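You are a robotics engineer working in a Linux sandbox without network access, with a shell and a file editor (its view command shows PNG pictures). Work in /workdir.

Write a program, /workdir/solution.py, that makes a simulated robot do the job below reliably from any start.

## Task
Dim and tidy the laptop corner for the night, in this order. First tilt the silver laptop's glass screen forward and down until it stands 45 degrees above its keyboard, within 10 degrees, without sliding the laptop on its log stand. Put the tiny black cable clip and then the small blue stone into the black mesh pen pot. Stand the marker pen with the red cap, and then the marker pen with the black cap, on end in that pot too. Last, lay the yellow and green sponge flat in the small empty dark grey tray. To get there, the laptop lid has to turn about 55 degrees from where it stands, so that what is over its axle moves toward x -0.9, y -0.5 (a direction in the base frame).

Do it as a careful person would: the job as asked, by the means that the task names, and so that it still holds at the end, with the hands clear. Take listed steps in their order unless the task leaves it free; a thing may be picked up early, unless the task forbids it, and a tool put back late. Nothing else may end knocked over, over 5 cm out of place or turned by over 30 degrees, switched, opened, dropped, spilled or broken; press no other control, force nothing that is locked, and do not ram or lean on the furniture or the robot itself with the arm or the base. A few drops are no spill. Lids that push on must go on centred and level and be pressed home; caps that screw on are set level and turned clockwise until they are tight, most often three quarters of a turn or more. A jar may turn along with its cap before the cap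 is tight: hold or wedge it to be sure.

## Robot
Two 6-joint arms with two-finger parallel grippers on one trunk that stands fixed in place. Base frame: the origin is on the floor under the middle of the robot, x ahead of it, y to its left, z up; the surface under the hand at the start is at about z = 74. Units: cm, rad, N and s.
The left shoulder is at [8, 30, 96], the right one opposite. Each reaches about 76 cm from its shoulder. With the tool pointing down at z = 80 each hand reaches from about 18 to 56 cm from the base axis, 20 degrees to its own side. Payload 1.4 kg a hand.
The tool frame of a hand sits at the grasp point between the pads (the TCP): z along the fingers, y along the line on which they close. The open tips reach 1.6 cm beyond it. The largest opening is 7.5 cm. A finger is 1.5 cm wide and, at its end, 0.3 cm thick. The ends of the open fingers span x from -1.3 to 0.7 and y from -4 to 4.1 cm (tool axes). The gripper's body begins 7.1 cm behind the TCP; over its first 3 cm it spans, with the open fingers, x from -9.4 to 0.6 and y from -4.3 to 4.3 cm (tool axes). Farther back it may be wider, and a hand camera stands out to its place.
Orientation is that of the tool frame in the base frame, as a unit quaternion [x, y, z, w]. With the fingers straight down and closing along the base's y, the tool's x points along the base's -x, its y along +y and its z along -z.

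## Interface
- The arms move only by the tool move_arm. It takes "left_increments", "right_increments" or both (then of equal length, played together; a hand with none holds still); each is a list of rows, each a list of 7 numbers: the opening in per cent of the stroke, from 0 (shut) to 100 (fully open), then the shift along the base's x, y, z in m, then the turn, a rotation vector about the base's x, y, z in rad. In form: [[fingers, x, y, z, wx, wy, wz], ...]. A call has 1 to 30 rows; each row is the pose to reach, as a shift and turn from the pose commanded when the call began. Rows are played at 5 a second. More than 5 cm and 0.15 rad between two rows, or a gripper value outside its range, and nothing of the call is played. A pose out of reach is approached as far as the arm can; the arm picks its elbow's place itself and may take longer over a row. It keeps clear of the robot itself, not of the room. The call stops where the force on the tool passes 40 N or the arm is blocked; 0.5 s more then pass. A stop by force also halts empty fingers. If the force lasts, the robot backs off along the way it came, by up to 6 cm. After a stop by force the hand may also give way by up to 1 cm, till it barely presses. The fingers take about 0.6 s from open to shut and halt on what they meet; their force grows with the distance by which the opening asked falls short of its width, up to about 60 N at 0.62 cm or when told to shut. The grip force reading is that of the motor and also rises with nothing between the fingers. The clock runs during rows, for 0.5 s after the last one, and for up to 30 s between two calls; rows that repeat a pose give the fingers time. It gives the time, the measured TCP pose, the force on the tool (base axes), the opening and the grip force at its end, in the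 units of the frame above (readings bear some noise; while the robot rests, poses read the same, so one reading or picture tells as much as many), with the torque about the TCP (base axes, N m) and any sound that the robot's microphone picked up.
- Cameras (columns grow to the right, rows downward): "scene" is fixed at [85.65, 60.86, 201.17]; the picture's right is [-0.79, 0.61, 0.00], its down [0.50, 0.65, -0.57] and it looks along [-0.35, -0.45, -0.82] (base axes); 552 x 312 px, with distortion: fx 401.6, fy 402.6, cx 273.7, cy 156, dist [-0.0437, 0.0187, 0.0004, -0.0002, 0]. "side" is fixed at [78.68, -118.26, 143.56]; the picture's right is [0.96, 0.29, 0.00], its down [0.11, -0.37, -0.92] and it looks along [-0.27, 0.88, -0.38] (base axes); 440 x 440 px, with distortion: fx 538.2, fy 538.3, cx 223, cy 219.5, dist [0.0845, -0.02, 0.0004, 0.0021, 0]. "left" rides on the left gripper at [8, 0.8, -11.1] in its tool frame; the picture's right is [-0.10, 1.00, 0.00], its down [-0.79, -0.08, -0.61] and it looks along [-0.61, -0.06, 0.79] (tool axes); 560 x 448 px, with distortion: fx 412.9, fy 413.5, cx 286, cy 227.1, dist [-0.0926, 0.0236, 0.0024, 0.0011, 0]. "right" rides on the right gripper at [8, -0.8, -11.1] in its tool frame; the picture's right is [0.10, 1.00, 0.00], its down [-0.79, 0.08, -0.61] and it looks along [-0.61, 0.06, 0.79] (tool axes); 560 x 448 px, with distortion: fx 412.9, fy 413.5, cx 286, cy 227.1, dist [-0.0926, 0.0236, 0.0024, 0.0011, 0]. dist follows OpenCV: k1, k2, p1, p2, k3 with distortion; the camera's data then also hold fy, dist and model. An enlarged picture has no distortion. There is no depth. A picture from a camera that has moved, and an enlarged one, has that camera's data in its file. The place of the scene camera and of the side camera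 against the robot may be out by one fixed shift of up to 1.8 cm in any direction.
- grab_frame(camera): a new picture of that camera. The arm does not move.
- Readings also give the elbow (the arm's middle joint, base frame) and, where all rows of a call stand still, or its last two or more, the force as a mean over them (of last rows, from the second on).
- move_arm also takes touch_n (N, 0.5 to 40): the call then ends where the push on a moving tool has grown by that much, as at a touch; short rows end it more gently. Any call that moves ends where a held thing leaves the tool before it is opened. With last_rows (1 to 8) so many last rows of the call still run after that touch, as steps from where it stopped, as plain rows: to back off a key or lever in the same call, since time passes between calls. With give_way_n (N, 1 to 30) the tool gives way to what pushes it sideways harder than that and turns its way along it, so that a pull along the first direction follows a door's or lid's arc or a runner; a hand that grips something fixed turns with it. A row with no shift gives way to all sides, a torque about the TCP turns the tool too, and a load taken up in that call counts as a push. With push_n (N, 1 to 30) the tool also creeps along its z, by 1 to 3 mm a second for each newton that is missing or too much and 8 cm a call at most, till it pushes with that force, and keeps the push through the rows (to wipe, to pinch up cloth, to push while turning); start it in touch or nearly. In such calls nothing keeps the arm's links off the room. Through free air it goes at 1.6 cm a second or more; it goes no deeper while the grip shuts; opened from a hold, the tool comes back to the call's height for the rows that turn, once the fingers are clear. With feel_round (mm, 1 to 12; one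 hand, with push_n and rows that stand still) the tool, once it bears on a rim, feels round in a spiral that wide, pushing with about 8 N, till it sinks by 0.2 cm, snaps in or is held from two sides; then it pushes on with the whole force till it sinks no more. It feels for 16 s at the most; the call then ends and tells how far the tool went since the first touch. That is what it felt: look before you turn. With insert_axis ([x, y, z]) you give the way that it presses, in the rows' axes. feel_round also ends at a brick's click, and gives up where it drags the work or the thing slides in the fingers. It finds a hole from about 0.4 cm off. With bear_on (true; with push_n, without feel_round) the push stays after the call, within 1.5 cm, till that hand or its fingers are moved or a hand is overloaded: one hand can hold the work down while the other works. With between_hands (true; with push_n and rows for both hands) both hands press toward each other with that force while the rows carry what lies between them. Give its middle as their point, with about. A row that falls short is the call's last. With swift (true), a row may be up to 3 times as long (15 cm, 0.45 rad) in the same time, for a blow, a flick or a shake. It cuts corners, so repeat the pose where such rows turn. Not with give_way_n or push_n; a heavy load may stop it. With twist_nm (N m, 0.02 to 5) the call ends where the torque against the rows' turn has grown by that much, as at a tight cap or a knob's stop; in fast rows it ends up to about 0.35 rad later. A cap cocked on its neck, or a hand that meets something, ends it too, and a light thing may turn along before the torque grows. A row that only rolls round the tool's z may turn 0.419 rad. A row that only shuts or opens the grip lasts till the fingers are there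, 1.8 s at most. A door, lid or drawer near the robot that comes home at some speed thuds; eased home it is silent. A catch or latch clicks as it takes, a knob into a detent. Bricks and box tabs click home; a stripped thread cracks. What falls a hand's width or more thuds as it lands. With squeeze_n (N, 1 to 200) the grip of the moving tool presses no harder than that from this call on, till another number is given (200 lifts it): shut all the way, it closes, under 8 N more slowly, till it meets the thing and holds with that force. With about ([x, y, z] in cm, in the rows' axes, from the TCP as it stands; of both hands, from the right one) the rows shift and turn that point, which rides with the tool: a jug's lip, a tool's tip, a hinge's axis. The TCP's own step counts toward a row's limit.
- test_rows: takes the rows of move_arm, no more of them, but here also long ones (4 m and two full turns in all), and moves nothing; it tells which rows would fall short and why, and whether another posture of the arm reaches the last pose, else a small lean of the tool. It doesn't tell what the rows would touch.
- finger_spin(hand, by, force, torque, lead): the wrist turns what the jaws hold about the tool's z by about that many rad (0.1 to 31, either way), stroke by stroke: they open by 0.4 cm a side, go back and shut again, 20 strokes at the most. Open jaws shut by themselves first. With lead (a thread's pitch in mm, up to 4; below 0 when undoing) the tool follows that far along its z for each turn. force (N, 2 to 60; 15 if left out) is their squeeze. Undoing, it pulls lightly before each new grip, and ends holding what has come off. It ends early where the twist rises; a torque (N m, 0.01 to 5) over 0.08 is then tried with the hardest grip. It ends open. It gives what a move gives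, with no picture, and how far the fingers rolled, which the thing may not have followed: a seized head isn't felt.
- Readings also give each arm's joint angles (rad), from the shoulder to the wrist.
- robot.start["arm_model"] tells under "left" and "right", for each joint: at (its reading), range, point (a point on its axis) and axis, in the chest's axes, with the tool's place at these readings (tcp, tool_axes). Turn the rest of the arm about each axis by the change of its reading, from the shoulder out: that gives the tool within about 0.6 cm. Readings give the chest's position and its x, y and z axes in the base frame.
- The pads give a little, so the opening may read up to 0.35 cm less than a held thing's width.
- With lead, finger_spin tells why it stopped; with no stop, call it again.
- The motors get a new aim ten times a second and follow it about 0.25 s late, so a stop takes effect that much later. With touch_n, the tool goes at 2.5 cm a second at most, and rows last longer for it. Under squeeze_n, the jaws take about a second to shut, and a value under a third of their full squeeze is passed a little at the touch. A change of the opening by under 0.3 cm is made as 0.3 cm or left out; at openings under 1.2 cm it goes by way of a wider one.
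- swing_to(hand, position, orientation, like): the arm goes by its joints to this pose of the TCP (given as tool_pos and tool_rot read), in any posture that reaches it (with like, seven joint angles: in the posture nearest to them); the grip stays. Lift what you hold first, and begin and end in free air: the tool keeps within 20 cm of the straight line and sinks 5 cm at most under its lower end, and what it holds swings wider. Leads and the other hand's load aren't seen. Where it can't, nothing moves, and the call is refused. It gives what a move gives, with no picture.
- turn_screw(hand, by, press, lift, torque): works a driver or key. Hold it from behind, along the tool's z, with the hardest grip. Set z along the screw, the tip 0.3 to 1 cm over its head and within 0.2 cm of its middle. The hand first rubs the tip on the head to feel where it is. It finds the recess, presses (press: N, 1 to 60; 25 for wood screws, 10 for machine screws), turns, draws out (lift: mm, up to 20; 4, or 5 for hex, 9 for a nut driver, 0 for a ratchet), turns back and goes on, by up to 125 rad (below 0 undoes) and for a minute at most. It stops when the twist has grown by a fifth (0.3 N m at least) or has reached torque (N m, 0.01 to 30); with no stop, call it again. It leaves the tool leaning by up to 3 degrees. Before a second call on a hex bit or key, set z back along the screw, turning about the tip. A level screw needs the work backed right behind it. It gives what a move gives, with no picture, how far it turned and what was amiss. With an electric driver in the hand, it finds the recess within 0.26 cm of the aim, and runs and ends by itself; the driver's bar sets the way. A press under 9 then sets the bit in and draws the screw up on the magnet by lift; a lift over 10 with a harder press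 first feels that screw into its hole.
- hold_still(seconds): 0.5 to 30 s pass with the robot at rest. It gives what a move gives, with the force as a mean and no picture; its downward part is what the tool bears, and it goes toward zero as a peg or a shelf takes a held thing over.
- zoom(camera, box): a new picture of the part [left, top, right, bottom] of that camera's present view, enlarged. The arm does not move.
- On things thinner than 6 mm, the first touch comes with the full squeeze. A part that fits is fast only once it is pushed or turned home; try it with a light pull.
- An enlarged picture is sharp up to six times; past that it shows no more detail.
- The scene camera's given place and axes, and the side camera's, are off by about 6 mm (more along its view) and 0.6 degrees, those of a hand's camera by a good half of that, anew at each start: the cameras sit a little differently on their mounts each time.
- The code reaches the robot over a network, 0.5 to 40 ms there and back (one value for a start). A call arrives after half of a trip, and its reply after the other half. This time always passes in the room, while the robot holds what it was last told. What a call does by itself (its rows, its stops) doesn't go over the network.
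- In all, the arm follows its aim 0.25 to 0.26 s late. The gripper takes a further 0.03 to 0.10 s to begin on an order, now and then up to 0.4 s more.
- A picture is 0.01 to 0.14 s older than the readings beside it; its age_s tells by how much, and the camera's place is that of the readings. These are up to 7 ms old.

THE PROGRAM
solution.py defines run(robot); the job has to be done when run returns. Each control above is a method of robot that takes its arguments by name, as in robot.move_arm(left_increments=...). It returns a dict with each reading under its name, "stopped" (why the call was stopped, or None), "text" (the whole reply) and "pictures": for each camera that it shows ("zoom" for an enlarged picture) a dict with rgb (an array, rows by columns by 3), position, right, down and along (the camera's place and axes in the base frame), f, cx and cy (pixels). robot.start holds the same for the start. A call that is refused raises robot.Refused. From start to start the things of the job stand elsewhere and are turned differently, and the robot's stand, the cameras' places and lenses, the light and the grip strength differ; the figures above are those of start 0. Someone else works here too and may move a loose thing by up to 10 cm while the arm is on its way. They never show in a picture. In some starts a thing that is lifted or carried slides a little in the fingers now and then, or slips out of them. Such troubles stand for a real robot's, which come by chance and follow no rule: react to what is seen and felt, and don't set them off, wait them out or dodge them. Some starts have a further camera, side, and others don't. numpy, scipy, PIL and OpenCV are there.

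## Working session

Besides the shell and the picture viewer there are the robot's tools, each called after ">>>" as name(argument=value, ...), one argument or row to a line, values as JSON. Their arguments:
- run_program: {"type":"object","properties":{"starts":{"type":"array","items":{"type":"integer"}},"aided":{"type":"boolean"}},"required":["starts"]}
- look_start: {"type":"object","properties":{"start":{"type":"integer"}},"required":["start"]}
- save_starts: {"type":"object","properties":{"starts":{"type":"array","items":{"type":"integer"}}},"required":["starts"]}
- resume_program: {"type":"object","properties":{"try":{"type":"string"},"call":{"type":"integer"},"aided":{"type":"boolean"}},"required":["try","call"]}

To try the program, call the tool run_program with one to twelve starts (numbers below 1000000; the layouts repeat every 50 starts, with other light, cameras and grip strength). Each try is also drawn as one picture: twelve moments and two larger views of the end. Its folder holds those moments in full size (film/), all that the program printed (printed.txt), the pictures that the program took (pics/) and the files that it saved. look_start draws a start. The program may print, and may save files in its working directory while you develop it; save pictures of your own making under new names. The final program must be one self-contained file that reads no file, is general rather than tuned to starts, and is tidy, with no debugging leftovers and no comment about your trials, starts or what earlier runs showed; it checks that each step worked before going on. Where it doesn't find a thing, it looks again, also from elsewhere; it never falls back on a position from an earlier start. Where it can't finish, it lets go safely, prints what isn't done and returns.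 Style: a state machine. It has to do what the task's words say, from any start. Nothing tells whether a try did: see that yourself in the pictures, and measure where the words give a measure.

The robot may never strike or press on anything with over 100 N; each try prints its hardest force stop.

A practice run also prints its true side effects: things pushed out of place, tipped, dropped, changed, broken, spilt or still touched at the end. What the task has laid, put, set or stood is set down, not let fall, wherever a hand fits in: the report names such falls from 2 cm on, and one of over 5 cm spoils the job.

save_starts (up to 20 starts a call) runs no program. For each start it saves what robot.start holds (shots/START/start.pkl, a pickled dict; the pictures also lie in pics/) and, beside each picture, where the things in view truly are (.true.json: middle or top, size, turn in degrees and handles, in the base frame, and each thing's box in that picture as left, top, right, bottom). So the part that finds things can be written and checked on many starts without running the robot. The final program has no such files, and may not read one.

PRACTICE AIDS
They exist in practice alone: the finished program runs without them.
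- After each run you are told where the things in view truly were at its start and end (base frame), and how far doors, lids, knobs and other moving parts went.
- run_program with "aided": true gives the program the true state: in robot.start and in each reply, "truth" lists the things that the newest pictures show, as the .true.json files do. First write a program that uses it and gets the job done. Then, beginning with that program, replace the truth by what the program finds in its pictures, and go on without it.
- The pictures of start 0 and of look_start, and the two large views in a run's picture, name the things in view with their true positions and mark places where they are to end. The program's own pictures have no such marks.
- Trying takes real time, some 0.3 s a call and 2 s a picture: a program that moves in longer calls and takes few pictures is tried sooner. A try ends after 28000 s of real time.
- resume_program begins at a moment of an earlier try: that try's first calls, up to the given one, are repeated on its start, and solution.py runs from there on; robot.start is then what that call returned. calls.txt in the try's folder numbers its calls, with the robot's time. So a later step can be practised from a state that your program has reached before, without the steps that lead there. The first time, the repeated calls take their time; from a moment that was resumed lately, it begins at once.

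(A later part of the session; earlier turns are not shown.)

```bash
cd /workdir; cat src/p3_vision.py
```

```text
# ----------------------------------------------------------------------------------- things

@dataclass(frozen=True, eq=False)
class Part:
    """A convex part of a thing."""
    points: np.ndarray
    colour: str                      # the map that shows its inside ...
    cue: str = "light"               # ... and the one that rises across its outline
    say: float = 1.0                 # its weight in the thing's match


@dataclass(frozen=True, eq=False)
class Kind:
    """What a thing looks like, in its own axes; its plainest part comes first."""
    name: str
    parts: tuple
    size: tuple
    yaws: int = 1                    # how many directions are tried in a search ...
    period: float = np.pi            # ... over this angle, after which it looks the same

    @property
    def points(self):
        return np.vstack([part.points for part in self.parts])


MARKER_AXIS, MARKER_END, MARKER_RADIUS = 0.9, 6.72, 0.95
POT_RADIUS, POT_WALL, POT_FLOOR, POT_RIM, POT_HEIGHT = 4.05, 0.22, 0.4, 9.15, 9.8
TRAY_FLOOR, TRAY_INSIDE = 0.3, (12.0, 7.6)
LID_LENGTH, LID_WIDTH, HINGE_HEIGHT = 22.2, 33.0, 84.7
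SCREEN_BOTTOM, SCREEN_TOP, SCREEN_WIDTH = 2.0, 21.6, 32.1
PAGE_BOTTOM, PAGE_TOP = 2.6, 19.9                         # the white page on the screen
BARREL = rod(-6.03, 1.92, 0.84, MARKER_AXIS)


def marker_kind(name, colour):
    """A marker lies along x with its cap ahead; a plug of the cap's colour ends its white barrel."""
    parts = (Part(rod(1.95, 6.66, MARKER_RADIUS, MARKER_AXIS), colour, "blue light"),
             Part(rod(-MARKER_END, -6.03, 0.8, MARKER_AXIS), colour, "blue light", say=0.3),
             Part(BARREL, "white", "tone", say=0.7))
    return Kind(name, parts, (13.5, 1.9, 1.85), yaws=48, period=2 * np.pi)


CLIP = Kind("cable clip", (Part(slab(2.1, 1.5, 0.3, 0.2, 1.05, x=0.05), "black"),
                           Part(slab(0.45, 1.36, 0.2, 1.05, 2.1, x=0.8), "black", say=0.5)),
            (2.2, 1.6, 2.3), yaws=12, period=2 * np.pi)
PEBBLE = np.r_[slab(3.3, 2.6, 1.25, 0.5, 1.6), slab(2.7, 2.0, 0.95, 0.05, 2.2)]
STONE = Kind("blue stone", (Part(PEBBLE, "blue", "red light"),), (3.4, 2.8, 2.4), yaws=6)
RED_MARKER = marker_kind("marker with the red cap", "red")
BLACK_MARKER = marker_kind("marker with the black cap", "black")
MARKERS = (RED_MARKER, BLACK_MARKER)
SPONGE = Kind("sponge", (Part(slab(9.5, 6.5, 0.8, 0.1, 3.0), "sponge", "blue light"),), (9.5, 6.5, 3.2), yaws=12)
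# The sponge in the tray, by its green pad or else by its bulk. Here x runs across it, so a side on the rim raises x.
LAID_SPONGES = [Kind("sponge", (Part(slab(6.5, 9.5, 0.8, bottom, 3.1), colour, "not " + colour),), (6.5, 9.5, 3.2))
                for bottom, colour in ((2.55, "green"), (0.1, "sponge"))]
TRAY = Kind("tray", (Part(slab(12.9, 8.4, 0.75, 0.1, 1.4), "grey"),), (12.9, 8.4, 1.5), yaws=18)
POT = Kind("pen pot", (Part(disc(POT_RADIUS, 0.0, 0.9), "mesh"), Part(disc(POT_RADIUS, POT_RIM, POT_HEIGHT), "mesh")),
           (8.1, 8.1, POT_HEIGHT))
# The lid's axes: x from the hinge to the top edge, y along the hinge, z out of its back.
SCREEN = np.array(list(product((SCREEN_BOTTOM, SCREEN_TOP), (-SCREEN_WIDTH / 2, SCREEN_WIDTH / 2), (0.0,))))
LID = Kind("laptop lid", (Part(SCREEN, "glow", "gloom"),), (LID_LENGTH, LID_WIDTH, 0.5))
DESK_KINDS = (POT, SPONGE, TRAY, RED_MARKER, BLACK_MARKER, STONE, CLIP)

# How far the five numbers of a thing's state may be from where they were first thought to be.
ON_DESK = np.array([30.0, 30.0, 0.03, 1.0, 1e-3])
ON_STAND = np.array([30.0, 30.0, 0.3, 1.0, 1.0])


def thing_pose(state):
    """A thing's pose from its x, y, z, its yaw and the angle by which its x axis is raised."""
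    return shift(*state[:3]) @ turn(z=state[3]) @ turn(y=-state[4])


@dataclass(eq=False)
class Thing:
    """A thing at one place. When it has moved, a new Thing takes over."""
    kind: Kind
    state: np.ndarray
    cue: str = None                  # what shows its outline where it does not lie on the bare desk

    def __post_init__(self):
        self.state = np.array(self.state, float)
        self.leeway = ON_STAND if self.kind is LID else ON_DESK
        self.expected = np.r_[self.state[:2], HINGE_HEIGHT if self.kind is LID else DESK, self.state[3:]]

    @property
    def pose(self):
        return thing_pose(self.state)

    @property
    def motion(self):
        """How it shifts and turns with each number of its state (6 x 5)."""
        motion = np.eye(6, 5)
        motion[3:, 3:] = np.c_[UP, toward(self.state[3] - np.pi / 2)]
        return motion

    def copy(self):
        return replace(self)

    def distance(self, other):
        return np.linalg.norm(self.state[:2] - other.state[:2])

    def resembles(self, other):
        """Whether this may be the other, seen by a camera whose place is only roughly known."""
        turned = wrapped(self.state[3] - other.state[3], self.kind.period)
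        return self.distance(other) < 6 and (abs(turned) < 0.4 or self.kind is STONE)

    def covers(self, point, margin):
        return np.all(np.abs(apply(invert(self.pose), point)[:2]) < np.array(self.kind.size[:2]) / 2 + margin)


@dataclass
class Outline:
    """Points of a thing, in its axes, with the edges that a picture shows for them."""
    points: np.ndarray
    normals: np.ndarray
    pixels: np.ndarray
    parts: np.ndarray                # the part that each point belongs to
    tried: np.ndarray                # for each part, how many points were in view
    shown: float                     # the share of the whole outline that is in view


# --------------------------------------------------------------------------------- pictures

CELL = 0.3
MAP_X, MAP_Y = np.meshgrid(12 + CELL * np.arange(216), -66 + CELL * np.arange(270))
EDGE_NOISE = 2.0


def cells_at(points):
    return (points[:, :2] - [MAP_X[0, 0], MAP_Y[0, 0]]) / CELL


def ramp(values, low, high):
    return np.clip((np.float32(values) - low) / (high - low), 0, 1)


def sample(image, pixels, outside=0):
    """The image's values at these pixels (an array of any shape that ends in column, row)."""
    flat = np.clip(pixels.reshape(len(pixels), -1, 2), -9, 9999).astype(np.float32)
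    values = cv2.remap(image, flat[..., 0], flat[..., 1], cv2.INTER_LINEAR, borderValue=outside)
    return values.reshape(pixels.shape[:-1] + image.shape[2:])


def slope(image):
    smooth = cv2.GaussianBlur(image, (0, 0), 1.2)
    return np.dstack([cv2.Sobel(smooth, -1, *order) / 8 for order in ((1, 0), (0, 1))])


def hull(pixels):
    return cv2.convexHull(np.clip(pixels, -5000, 5000).astype(np.float32))


def round_brush(radius):
    return cv2.getStructuringElement(cv2.MORPH_ELLIPSE, (2 * radius + 1,) * 2)


def project(lens, camera, points):
    local = apply(invert(camera), points)
    return local[..., :2] / np.maximum(local[..., 2:], 1.0) * lens.diagonal()[:2] + lens[:2, 2]


def along_hull(points, pixels):
    """Evenly spread points on the outline of a convex part, and the outline's normals there."""
    start = cv2.convexHull(pixels.astype(np.float32), returnPoints=False)[:, 0]
    end = np.roll(start, -1)
    sides = pixels[end] - pixels[start]
    lengths = np.linalg.norm(sides, axis=1) + 1e-6
    way = np.r_[0, np.cumsum(lengths)]
    count = int(np.clip(way[-1] / 6, 14, 100))
    spots = (np.arange(count) + 0.5) * way[-1] / count
    side = np.searchsorted(way, spots) - 1
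    share = ((spots - way[side]) / lengths[side])[:, None]
    normals = sides[side, ::-1] * [1, -1] / lengths[side, None]
    return points[start[side]] * (1 - share) + points[end[side]] * share, normals


def silhouette(arm, camera, parts, margin):
    """The pixels that these convex parts cover, with a margin."""
    mask = np.zeros(arm.picture_size, np.uint8)
    for part in parts:
        cv2.fillConvexPoly(mask, hull(project(arm.lens, camera, part)).astype(np.int32), 1)
    return cv2.dilate(mask, round_brush(margin)).astype(np.float32)


def hand_parts(width):
    """The fingers and the gripper's body as convex parts in tool axes."""
    fingers = [[(x, side * (width / 2 + y), z) for z, edge, thick in pair
                for x in (edge, FINGER_EDGE) for y in (0, thick)]
               for side in (-1, 1) for pair in zip(FINGER, FINGER[1:])]
    return [*fingers, list(product((-9.7, FINGER_EDGE), (-6, 6), (-5.9, -8)))]


def hand_mask(arm, width, load=()):
    """The pixels that the hand and its load (convex parts in tool axes) may hide."""
    mask = silhouette(arm, arm.camera_mount(), (*hand_parts(width), *load), int(6 + 30 * arm.mount_leeway))
    mask[:3] = mask[-3:] = mask[:, :3] = mask[:, -3:] = 1
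    return mask


class View:
    """A picture of a hand's camera, with its colours taken relative to the desk's."""

    def __init__(self, arm, picture, load=()):
        self.arm, self.joints, self.width, self.load = arm, arm.joints, arm.width, load
        self.play = np.zeros(6)
        self.outlines = {}
        self.maps = {}
        self.reset()
        rgb = cv2.undistort(picture["rgb"], arm.lens, np.array(picture.get("dist", np.zeros(5)), float))
        self.rgb = cv2.GaussianBlur(rgb, (0, 0), 1.0)
        self.desk_colour = arm.desk_colour = self.find_desk_colour()

    def reset(self):
        """Takes the camera's place and the hidden pixels from the arm's present calibration."""
        values = np.r_[self.arm.errors, self.play]
        self.camera, self.motion = self.locate(values), derivative(self.locate, values)
        self.hidden = hand_mask(self.arm, self.width, self.load)

    def locate(self, values):
        errors, play = values[:ARM_ERRORS], values[ARM_ERRORS:]
        return self.arm.tool(self.joints, play, errors) @ self.arm.camera_mount(errors)

    def hide(self, points):
        self.hidden = np.maximum(self.hidden, silhouette(self.arm, self.camera, [points], 5))

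    def project(self, points):
        return project(self.arm.lens, self.camera, points)

    def rays(self, pixels):
        return np.c_[pixels, np.ones(len(pixels))] @ np.linalg.inv(self.arm.lens).T @ self.camera[:3, :3].T

    def find_desk_colour(self):
        rows, columns = 4 * np.array(np.nonzero(self.hidden[::4, ::4] == 0))
        rays = self.rays(np.c_[columns, rows])
        spots = self.camera[:3, 3] + rays * (DESK - self.camera[2, 3]) / np.minimum(rays[:, 2:], -0.01)
        on_desk = (spots[:, 0] > 18) & (spots[:, 0] < 64) & (np.abs(spots[:, 1] + 25) < 32)
        if on_desk.sum() < 1500:
            return self.arm.desk_colour
        colours = self.rgb[rows[on_desk], columns[on_desk]].astype(float)
        brightness = colours[:, 2]
        return np.median(colours[brightness >= 0.8 * np.percentile(brightness, 80)], axis=0) + 1

    def map(self, name):
        """For each pixel, from 0 to 1, how well it has the named colour or quality."""
        if name not in self.maps:
            red, green, blue = cv2.split((self.rgb / self.desk_colour + 0.02).astype(np.float32))
            neutral = ramp(green / blue, 1.45, 1.25) * ramp(red / green, 1.6, 1.35)
            recipes = {
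                "light": lambda: (red + green + blue) / 3,
                "red light": lambda: red,
                "blue light": lambda: blue,
                "exposed": lambda: self.rgb / np.float32(max(np.percentile(self.rgb.min(axis=2), 98.5), 90)),
                "gloom": lambda: ramp(self.map("exposed")[..., 2], .6, 0),
                "glow": lambda: ramp(self.map("exposed").min(axis=2), .68, .88),
                "tone": lambda: np.log(self.rgb.astype(np.float32) + 12),
                "slope": lambda: slope(np.log(red + green + blue + 0.1)),
                "red": lambda: ramp(red / green, 1.4, 1.9) * ramp(green / blue, 1.6, 1.3) * ramp(red, .2, .35),
                "green": lambda: ramp(green / red, 1.1, 1.35) * ramp(green / blue, 0.95, 1.1),
                "not green": lambda: 1 - self.map("green"),
                "yellow": lambda: ramp(green / blue, 1.25, 1.45) * ramp(red / green, 1.55, 1.35) * ramp(blue, .6, .45),
                "sponge": lambda: np.maximum(self.map("green"), self.map("yellow")),
                "not sponge": lambda: 1 - self.map("sponge"),
                "white": lambda: ramp(blue, .4, .6),
                "blueness": lambda: np.log(cv2.blur(blue, (5, 5)) / cv2.blur(red, (5, 5))),
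                "grey": lambda: ramp(np.maximum(red, green), .68, .5) * neutral,
                "black": lambda: ramp(np.maximum(red, green), .55, .35) * neutral,
                "mesh": lambda: ramp(cv2.blur(green, (7, 7)), .8, .6),
                "blue": lambda: ramp(green, .65, .45) * ramp(blue / red, 1.0, 1.25),
                "desk": lambda: ramp(blue, .42, .58) * ramp(blue, 1.5, 1.3) * ramp(red / blue, 1.6, 1.35),
            }
            self.maps[name] = recipes[name]()
        return self.maps[name]

    def outline(self, thing, reach):
        """Looks for an edge within `reach` pixels of each of many points round a thing."""
        pose, parts = thing.pose, thing.kind.parts
        projected = [self.project(apply(pose, part.points)) for part in parts]
        hulls = [hull(pixels) for pixels in projected]
        depths = [np.linalg.norm(apply(pose, part.points.mean(axis=0)) - self.camera[:3, 3]) for part in parts]
        pieces, tried, total = [], np.zeros(len(parts)), 0
        for index, part in enumerate(parts):
            points, normals = along_hull(part.points, projected[index])
            pixels = self.project(apply(pose, points))
            covers = [cover for other, cover, depth in zip(parts, hulls, depths)
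                      if other is not part and (other.colour == part.colour or depth < depths[index])]
            bare = np.array([all(cv2.pointPolygonTest(cover, pixel, True) < 1.5 for cover in covers)
                             for pixel in pixels.tolist()])
            offsets, found, in_view = self.edges(thing.cue or part.cue, pixels, normals, reach)
            found, in_view = found & bare, in_view & bare
            pieces.append((points[found], normals[found], (pixels + offsets[:, None] * normals)[found],
                           np.full(found.sum(), index)))
            tried[index], total = in_view.sum(), total + bare.sum()
        return Outline(*map(np.concatenate, zip(*pieces)), tried, tried.sum() / max(total, 1))

    def edges(self, cue, pixels, normals, reach):
        """Along each normal: where the cue rises most, whether that is an edge, whether in view."""
        across = np.arange(-reach - 3, reach + 3.1, 0.5)
        along = np.arange(-2, 3)[:, None] * (normals[:, ::-1] * [1, -1])[:, None, None]
        grid = pixels[:, None, None] + across[:, None, None] * normals[:, None, None] + along
        profile = sample(self.map(cue), grid).mean(axis=2)
        hidden = sample(self.hidden, grid, outside=1).max(axis=2) > 0
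        middle, each = len(across) // 2, np.arange(len(pixels))
        shown = ~hidden[:, middle - 6:middle + 7].any(axis=1)
        inner, outer, across = profile[:, :-8], profile[:, 8:], across[4:-4]
        if cue == "tone":
< truncated lines 306-348 >
...       pixels = self.project(apply(thing.pose, part.points))
        inner = pixels.mean(axis=0) + np.array([.2, .45, .7])[:, None, None] * (pixels - pixels.mean(axis=0))
        return sample(self.map(part.colour), inner)[sample(self.hidden, inner, outside=1) == 0]

    def spill(self, thing):
        """How well points just outside a thing, where they are in view, have its colour."""
        points = apply(thing.pose, thing.kind.points)
        edge, normals = along_hull(points, self.project(points))
        scale = self.arm.lens[0, 0] / np.linalg.norm(thing.state[:3] - self.camera[:3, 3])
        around = self.project(edge) + 0.7 * scale * normals
        return sample(self.map(thing.kind.parts[0].colour), around)[sample(self.hidden, around, outside=1) == 0]

    def shows(self, points):
        """The share of these points that lie in the clear part of the picture."""
        return np.mean(sample(self.hidden, self.project(points), outside=1) == 0)

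    def sees(self, thing):
        return self.shows(apply(thing.pose, thing.kind.points))


def weights(errors, scale):
    """Weights that give little say to edges which lie far off."""
    return 1 / (1 + (errors / scale) ** 2) / EDGE_NOISE ** 2


def refine(thing, views, reaches, leeway):
    """Moves a thing, within a leeway round where it is, till its outline fits these pictures."""
    start = thing.state.copy()
    for reach in reaches:
        outlines = [view.outline(thing, reach) for view in views]
        for _ in range(3):
            matrix, pull = np.diag(leeway ** -2.0), (thing.state - start) / leeway ** 2
            for view, outline in zip(views, outlines):
                errors, rows, _ = view.misfit(outline, thing)
                weighted = rows.T * weights(errors, max(reach / 3, 1))
                matrix, pull = matrix + weighted @ rows, pull + weighted @ errors
            thing.state -= np.linalg.solve(matrix, pull)
    return thing


def edge_match(thing, views):
    """From 0 to 1, how well these pictures bear out a thing's edges."""
    count = len(thing.kind.parts)
    support, tried, shown = np.zeros(count), np.zeros(count), 0.0
    for view in views:
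        outline = view.outline(thing, 4)
        scale = view.arm.lens[0, 0] / np.linalg.norm(thing.state[:3] - view.camera[:3, 3])
        near = np.exp(-(view.misfit(outline, thing)[0] / max(0.15 * scale, 2.2)) ** 4)
        support += np.bincount(outline.parts, near, count)
        tried += outline.tried
        shown += outline.shown
    say = np.minimum(tried, 8) * [part.say for part in thing.kind.parts]
    return (support / np.maximum(tried, 1)) @ say / max(say.sum(), 1) * min(1.0, shown + 0.45)


def match(thing, views):
    """From 0 to 1, how well these pictures bear out a thing's edges and colour."""
    colours = np.concatenate([view.colours(thing) for view in views])
    quality = edge_match(thing, views) * (min(1.0, colours.mean() / 0.6) if len(colours) >= 8 else 0.65)
    if thing.kind in (CLIP, STONE):
        quality *= 1 - np.clip(2.5 * np.concatenate([view.spill(thing) for view in views] + [[0.0]]).mean() - 0.1, 0, 1)
    return quality


def fit_rim(pot, views, span, lift=0.0):
    """Moves the pot, by up to `span` sideways and `lift` up or down, to where these pictures show its
    rim best, and tells from 0 to 1 how well they show it there."""
    for step in (0.16, 0.05):
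        level, upright = (step * np.arange(-round(limit / step), round(limit / step) + 1) for limit in (span, lift))
        offsets = np.array(list(product(level, level, upright)))
        bands, shown = np.sum([view.rim_bands(pot.state[:3], offsets) for view in views], axis=0)
        quality = bands / (0.8 * shown + 2)
        pot.state[:3] += offsets[quality.argmax()]
        span, lift = 0.2, min(lift, 0.15)
    return quality.max()


def fit(thing, views, leeway):
    """Moves a thing to where these pictures show it, near where it is, and tells how well they show it."""
    if thing.kind is POT:
        return fit_rim(thing, views, 1.8, min(2 * leeway[2], 0.8))
    return match(refine(thing, views, (12, 7, 4), leeway), views)


def from_above(views, colour, height):
    """For each view, a colour laid on a level plane in the cells of the desk's map, and where it shows."""
    cells = np.dstack([MAP_X, MAP_Y, np.full(MAP_X.shape, height)])
    pixels = [view.project(cells) for view in views]
    return (np.array([sample(view.map(colour), at) for view, at in zip(views, pixels)]),
            np.array([1 - sample(view.hidden, at, outside=1) for view, at in zip(views, pixels)]))


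def evidence(views, colour, height):
    """For each cell of the map, from -1 to 1, whether the views agree that it has this colour."""
    values, shown = from_above(views, colour, height)
    return ((2 * values - 1) * shown).sum(axis=0) / np.maximum(shown.sum(axis=0), 1)


@lru_cache(maxsize=None)
def footprint(kind, yaw):
    """The spectrum of a filter that gives 1 where a thing lies on the map with bare desk round it."""
    middle = np.array(MAP_X.shape[::-1]) // 2
    kernel = np.zeros(MAP_X.shape, np.float32)
    for part, weight in zip(kind.parts, (0.7, 0.3) if kind in MARKERS else (1.0,)):
        inside = np.zeros(kernel.shape, np.uint8)
        corners = hull(apply(turn(z=yaw), part.points)[:, :2] / CELL + middle)
        cv2.fillConvexPoly(inside, (corners * 16).astype(np.int32), 1, shift=4)
        distance = cv2.distanceTransform(1 - inside, cv2.DIST_L2, 3) * CELL
        around = (distance > 0.5) & (distance < 1.3)
        kernel += weight * (inside / inside.sum() - around / around.sum()) / 2
    return fft.rfft2(fft.ifftshift(kernel)).conj()


def search(kind, views, most=5):
    """The places on the desk where these pictures may show a thing, as (match, Thing), the best first.
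    The sponge, told by its green pad, may also lie propped on the tray or at the desk's edge."""
    body = kind.parts[0]
    levels = (0.5, 4.5, 8.5) if kind is POT else (body.points[:, 2].mean(),)
    seen = fft.rfft2(np.min([evidence(views, body.colour, DESK + level) for level in levels], axis=0))
    yaws = np.arange(kind.yaws) * kind.period / kind.yaws
    scores = np.array([fft.irfft2(seen * footprint(kind, yaw)) for yaw in yaws])
    best, finds = scores.max(axis=0), []
    for _ in range(most):
        cell = np.unravel_index(best.argmax(), best.shape)
        if best[cell] < 0.3:
            break
        best[np.hypot(MAP_X - MAP_X[cell], MAP_Y - MAP_Y[cell]) < 0.6 * kind.size[1] + 1] = 0
        yaw = yaws[scores[:, cell[0], cell[1]].argmax()]
        seeds = [Thing(kind, (MAP_X[cell], MAP_Y[cell], DESK, yaw + extra, 0))
                 for extra in np.arange(0, kind.period - 0.1, np.pi / 2 if kind is CLIP else np.pi)]
        useful = sorted(views, key=lambda view: -view.sees(seeds[0]))[:5]
        leeway = np.array([1.0, 1.0, 0.6 if len(views) == 1 else 0.1, 0.4, 1e-3])
        options = [(fit(seed, useful, leeway), seed) for seed in seeds]
        if kind is SPONGE and len(views) > 1 and options[0][0] < 0.7 and evidence(views, "green", DESK + 3)[cell] > 0:
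            propped = [Thing(kind, (MAP_X[cell], MAP_Y[cell], DESK + 0.8, yaw + extra, pitch), "not sponge")
                       for extra, pitch in product((0, -0.4, 0.4), (0, -0.25, 0.25))]
            options += [(fit(seed, useful, np.array([1, 1, 1, 0.3, 0.2])) - 0.1, seed) for seed in propped]
        finds.append(max(options, key=lambda option: option[0]))
    return sorted(finds, key=lambda find: -find[0])


def search_lid(view):
    """The lid whose lit screen fits this picture best, and how well. The camera is turned to agree with it."""
    lit = ((view.map("glow") > 0.5) & (view.hidden == 0)).astype(np.uint8)
    border = cv2.dilate(view.hidden, round_brush(3))
    middle = np.array([PAGE_TOP + PAGE_BOTTOM, 0]) / 2
    half = np.array([PAGE_TOP - PAGE_BOTTOM, SCREEN_WIDTH]) / 2
    camera, finds = view.camera, [(0.0, None, view.camera)]

    def off_the_page(values, rays):
        back = invert(thing_pose(values))
        eye, slant = apply(back, camera[:3, 3]), rays @ (back @ turn(*values[5:]))[:3, :3].T
        depth = -eye[2] / slant[:, 2]
        beyond = (np.abs(eye[:2] + depth[:, None] * slant[:, :2] - middle) - half).max(axis=1)
        return np.r_[beyond * 50 / np.abs(depth), 3 * (values[2] - HINGE_HEIGHT), 4 * values[5:]]

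    for contour in cv2.findContours(lit, cv2.RETR_EXTERNAL, cv2.CHAIN_APPROX_NONE)[0]:
        view.camera, area, pixels = camera, cv2.contourArea(contour), contour[::4, 0].astype(float)
        rays, ray = view.rays(pixels[sample(border, pixels) == 0]), view.rays(pixels.mean(axis=0)[None])[0]
        if area < 4000 or len(rays) < 30:
            continue
        centre = camera[:3, 3] + ray * view.arm.lens[0, 0] * np.sqrt(3 * half.prod() / area)
        for angle, slant in product((50 * DEG, 100 * DEG), (-0.5, 0.0, 0.5)):
            yaw = np.arctan2(-ray[1], -ray[0]) + slant
            hinge = centre - middle[0] * np.cos(angle) * toward(yaw)
            values = least_squares(off_the_page, (*hinge[:2], HINGE_HEIGHT, yaw, angle, 0, 0), args=(rays,),
                                   loss="soft_l1", f_scale=0.3, max_nfev=40).x
            values[3:5] %= 2 * np.pi
            if 0.2 < values[4] < 2.3 and np.linalg.norm(values[5:]) < 0.25:
                view.camera = moved(camera, np.r_[0, 0, 0, values[5:], 0])
                lid = refine(Thing(LID, values[:5]), [view], (12, 7, 4), np.array([3, 3, 1.5, 0.2, 0.2]))
                finds.append((match(lid, [view]), lid, view.camera))
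    quality, lid, view.camera = max(finds, key=lambda find: find[0])
    return quality, lid


FLOOR_SPOTS = np.array([(*spot, 0) for spot in product(np.arange(-3, 3.1, 0.25), repeat=2) if np.hypot(*spot) < 3])


def floor_odds(view, pot):
    """For the stone and for the clip, the log odds by this picture that it lies at each spot of the pot's floor.
    The stone is bluer than the floor and the clip darker; what is much lighter or redder stands before them."""
    def around(image, height, radii):
        patch = np.vstack([ring(radius, 10, height) for radius in radii])
        return sample(image, view.project(pot.state[:3] + FLOOR_SPOTS[:, None] + patch)).mean(axis=1)

    floor = view.project(pot.state[:3] + FLOOR_SPOTS + UP)
    light, blue = (image - np.median(sample(image, floor))
                   for image in (np.log(cv2.blur(view.map("light"), (5, 5))), view.map("blueness")))
    clear = 1 - np.maximum(view.hidden, cv2.dilate(np.float32((light > 0.6) | (blue < -0.25)), round_brush(3)))
    floor = floor[sample(clear, floor) > 0.99]
    if len(floor) < 30:
        return np.zeros((2, len(FLOOR_SPOTS)))
    bluer = np.tanh((blue - np.percentile(sample(blue, floor), 35)) / 0.2) - 0.35
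    darker = np.tanh((np.median(sample(light, floor)) - light) / 0.3)
    darker *= silhouette(view.arm, view.camera, [pot.state[:3] + ring(3.4, 24, POT_FLOOR)], 0)
    return np.array([6 * around(clear * bluer, 1.7, (0.6, 1.1, 1.3)), 3 * around(clear * darker, 0.8, (0.4, 0.9, 1.0))])


def search_standing(kind, foot_end, views, pot, before):
    """How well these pictures show a marker that stands in the pot, and points along its axis from the pot's
    middle. Of places that fit about as well, the one nearest to the points before is taken."""
    along = np.linspace(0.4, 2 * MARKER_END - 0.4, len(before))
    coloured = np.abs(foot_end * (MARKER_END - along) + 2) > 4

    def judge(lines):
        feet, axes = lines[:, :1], np.diff(lines, axis=1)
        points = feet + along[:, None] * axes / np.linalg.norm(axes, axis=2, keepdims=True)
        total, seen = 0, 0
        for view in views:
            across = np.cross(axes, pot.state[:3] + feet - view.camera[:3, 3])
            across /= np.linalg.norm(across, axis=2, keepdims=True)
            pixels = [view.project(pot.state[:3] + points + offset * across) for offset in (-0.55, 0.55, -1.2, 1.2)]
            inside = [np.where(coloured, sample(view.map(kind.parts[0].colour), at), sample(view.map("white"), at))
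                      for at in pixels[:2]]
            tones = [sample(view.map("tone"), at) for at in pixels]
            steps = [np.tanh(np.linalg.norm(tones[side] - tones[side + 2], axis=2) / 0.5) for side in (0, 1)]
            shown = sample(view.hidden, pixels[0], outside=1) == 0
            total += (np.minimum(*inside) * (steps[0] + steps[1]) / 2 * shown).sum(axis=1)
            seen += shown.sum(axis=1)
        quality = total / np.maximum(seen, 0.6 * len(along) * len(views))
        strayed = np.linalg.norm((points - before)[:, [0, -1]], axis=2)
        return np.argsort(strayed @ (0.04, 0.015) - quality), quality, points

    spots = [spot for spot in product(np.arange(-3, 3.1, 0.5), repeat=2) if np.hypot(*spot) < 3.1]
    coarse = np.array([[(*foot, POT_FLOOR + lift), (*rest, POT_HEIGHT)]
                       for foot, rest, lift in product(spots, spots, (0, 2.2))])
    nudges = np.array(list(product(product((-0.2, 0, 0.2), (-0.2, 0, 0.2), (0,)), repeat=2)))
    order, quality, points = judge((coarse[judge(coarse)[0][:30], None] + nudges).reshape(-1, 2, 3))
    return quality[order[0]], points[order[0]]


def search_tray(views, tray):
    """The sponge in or over the tray, as one of LAID_SPONGES, or None."""
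    for kind in LAID_SPONGES:
        seeds = [Thing(kind, (*apply(tray.pose, (x, y, TRAY_FLOOR + z)), tray.state[3] + np.pi / 2, 0))
                 for x, y, z in product((0, -1.5, 1.5), (0, -1, 1), (0, 2.5))]
        quality, sponge = max(((fit(seed, views, np.array([1, 1, 1, 0.2, 0.3])), seed) for seed in seeds),
                              key=lambda find: find[0])
        print("laid", round(quality, 2), sponge.state - tray.state, end=" ")  # dev
        if quality > SURE:
            return sponge
    return None


def find_fingertips(views):
    """Corrects a camera's place on its hand by where these pictures show the open fingers' tips."""
    arm = views[0].arm
    brightest = np.sort([view.map("light") for view in views], axis=0)[-2]
    tips = np.array([(FINGER_EDGE, side * (views[0].width / 2 + 0.23), TIP) for side in (-1, 1)])
    seen = []
    for guess in project(arm.lens, arm.mount, tips).astype(int):
        left, top = guess - 50
        _, labels = cv2.connectedComponents((brightest[top:top + 100, left:left + 100] < 0.6).astype(np.uint8))
        rows, columns = np.nonzero(labels == np.bincount(labels[-1], labels[-1] > 0).argmax())
        if not 5 < rows.min() < 90 or columns[rows < rows.min() + 10].std() > 5:
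            return
        seen.append((left + columns[rows < rows.min() + 3].mean(), top + rows.min() - 0.5))
    offset = least_squares(lambda by: (project(arm.lens, shift(*by) @ arm.mount, tips) - seen).ravel(),
                           np.zeros(3)).x
    if np.linalg.norm(offset) < 2:
        arm.mount, arm.mount_leeway = shift(*offset) @ arm.mount, 0.1
        for view in views:
            view.reset()
```

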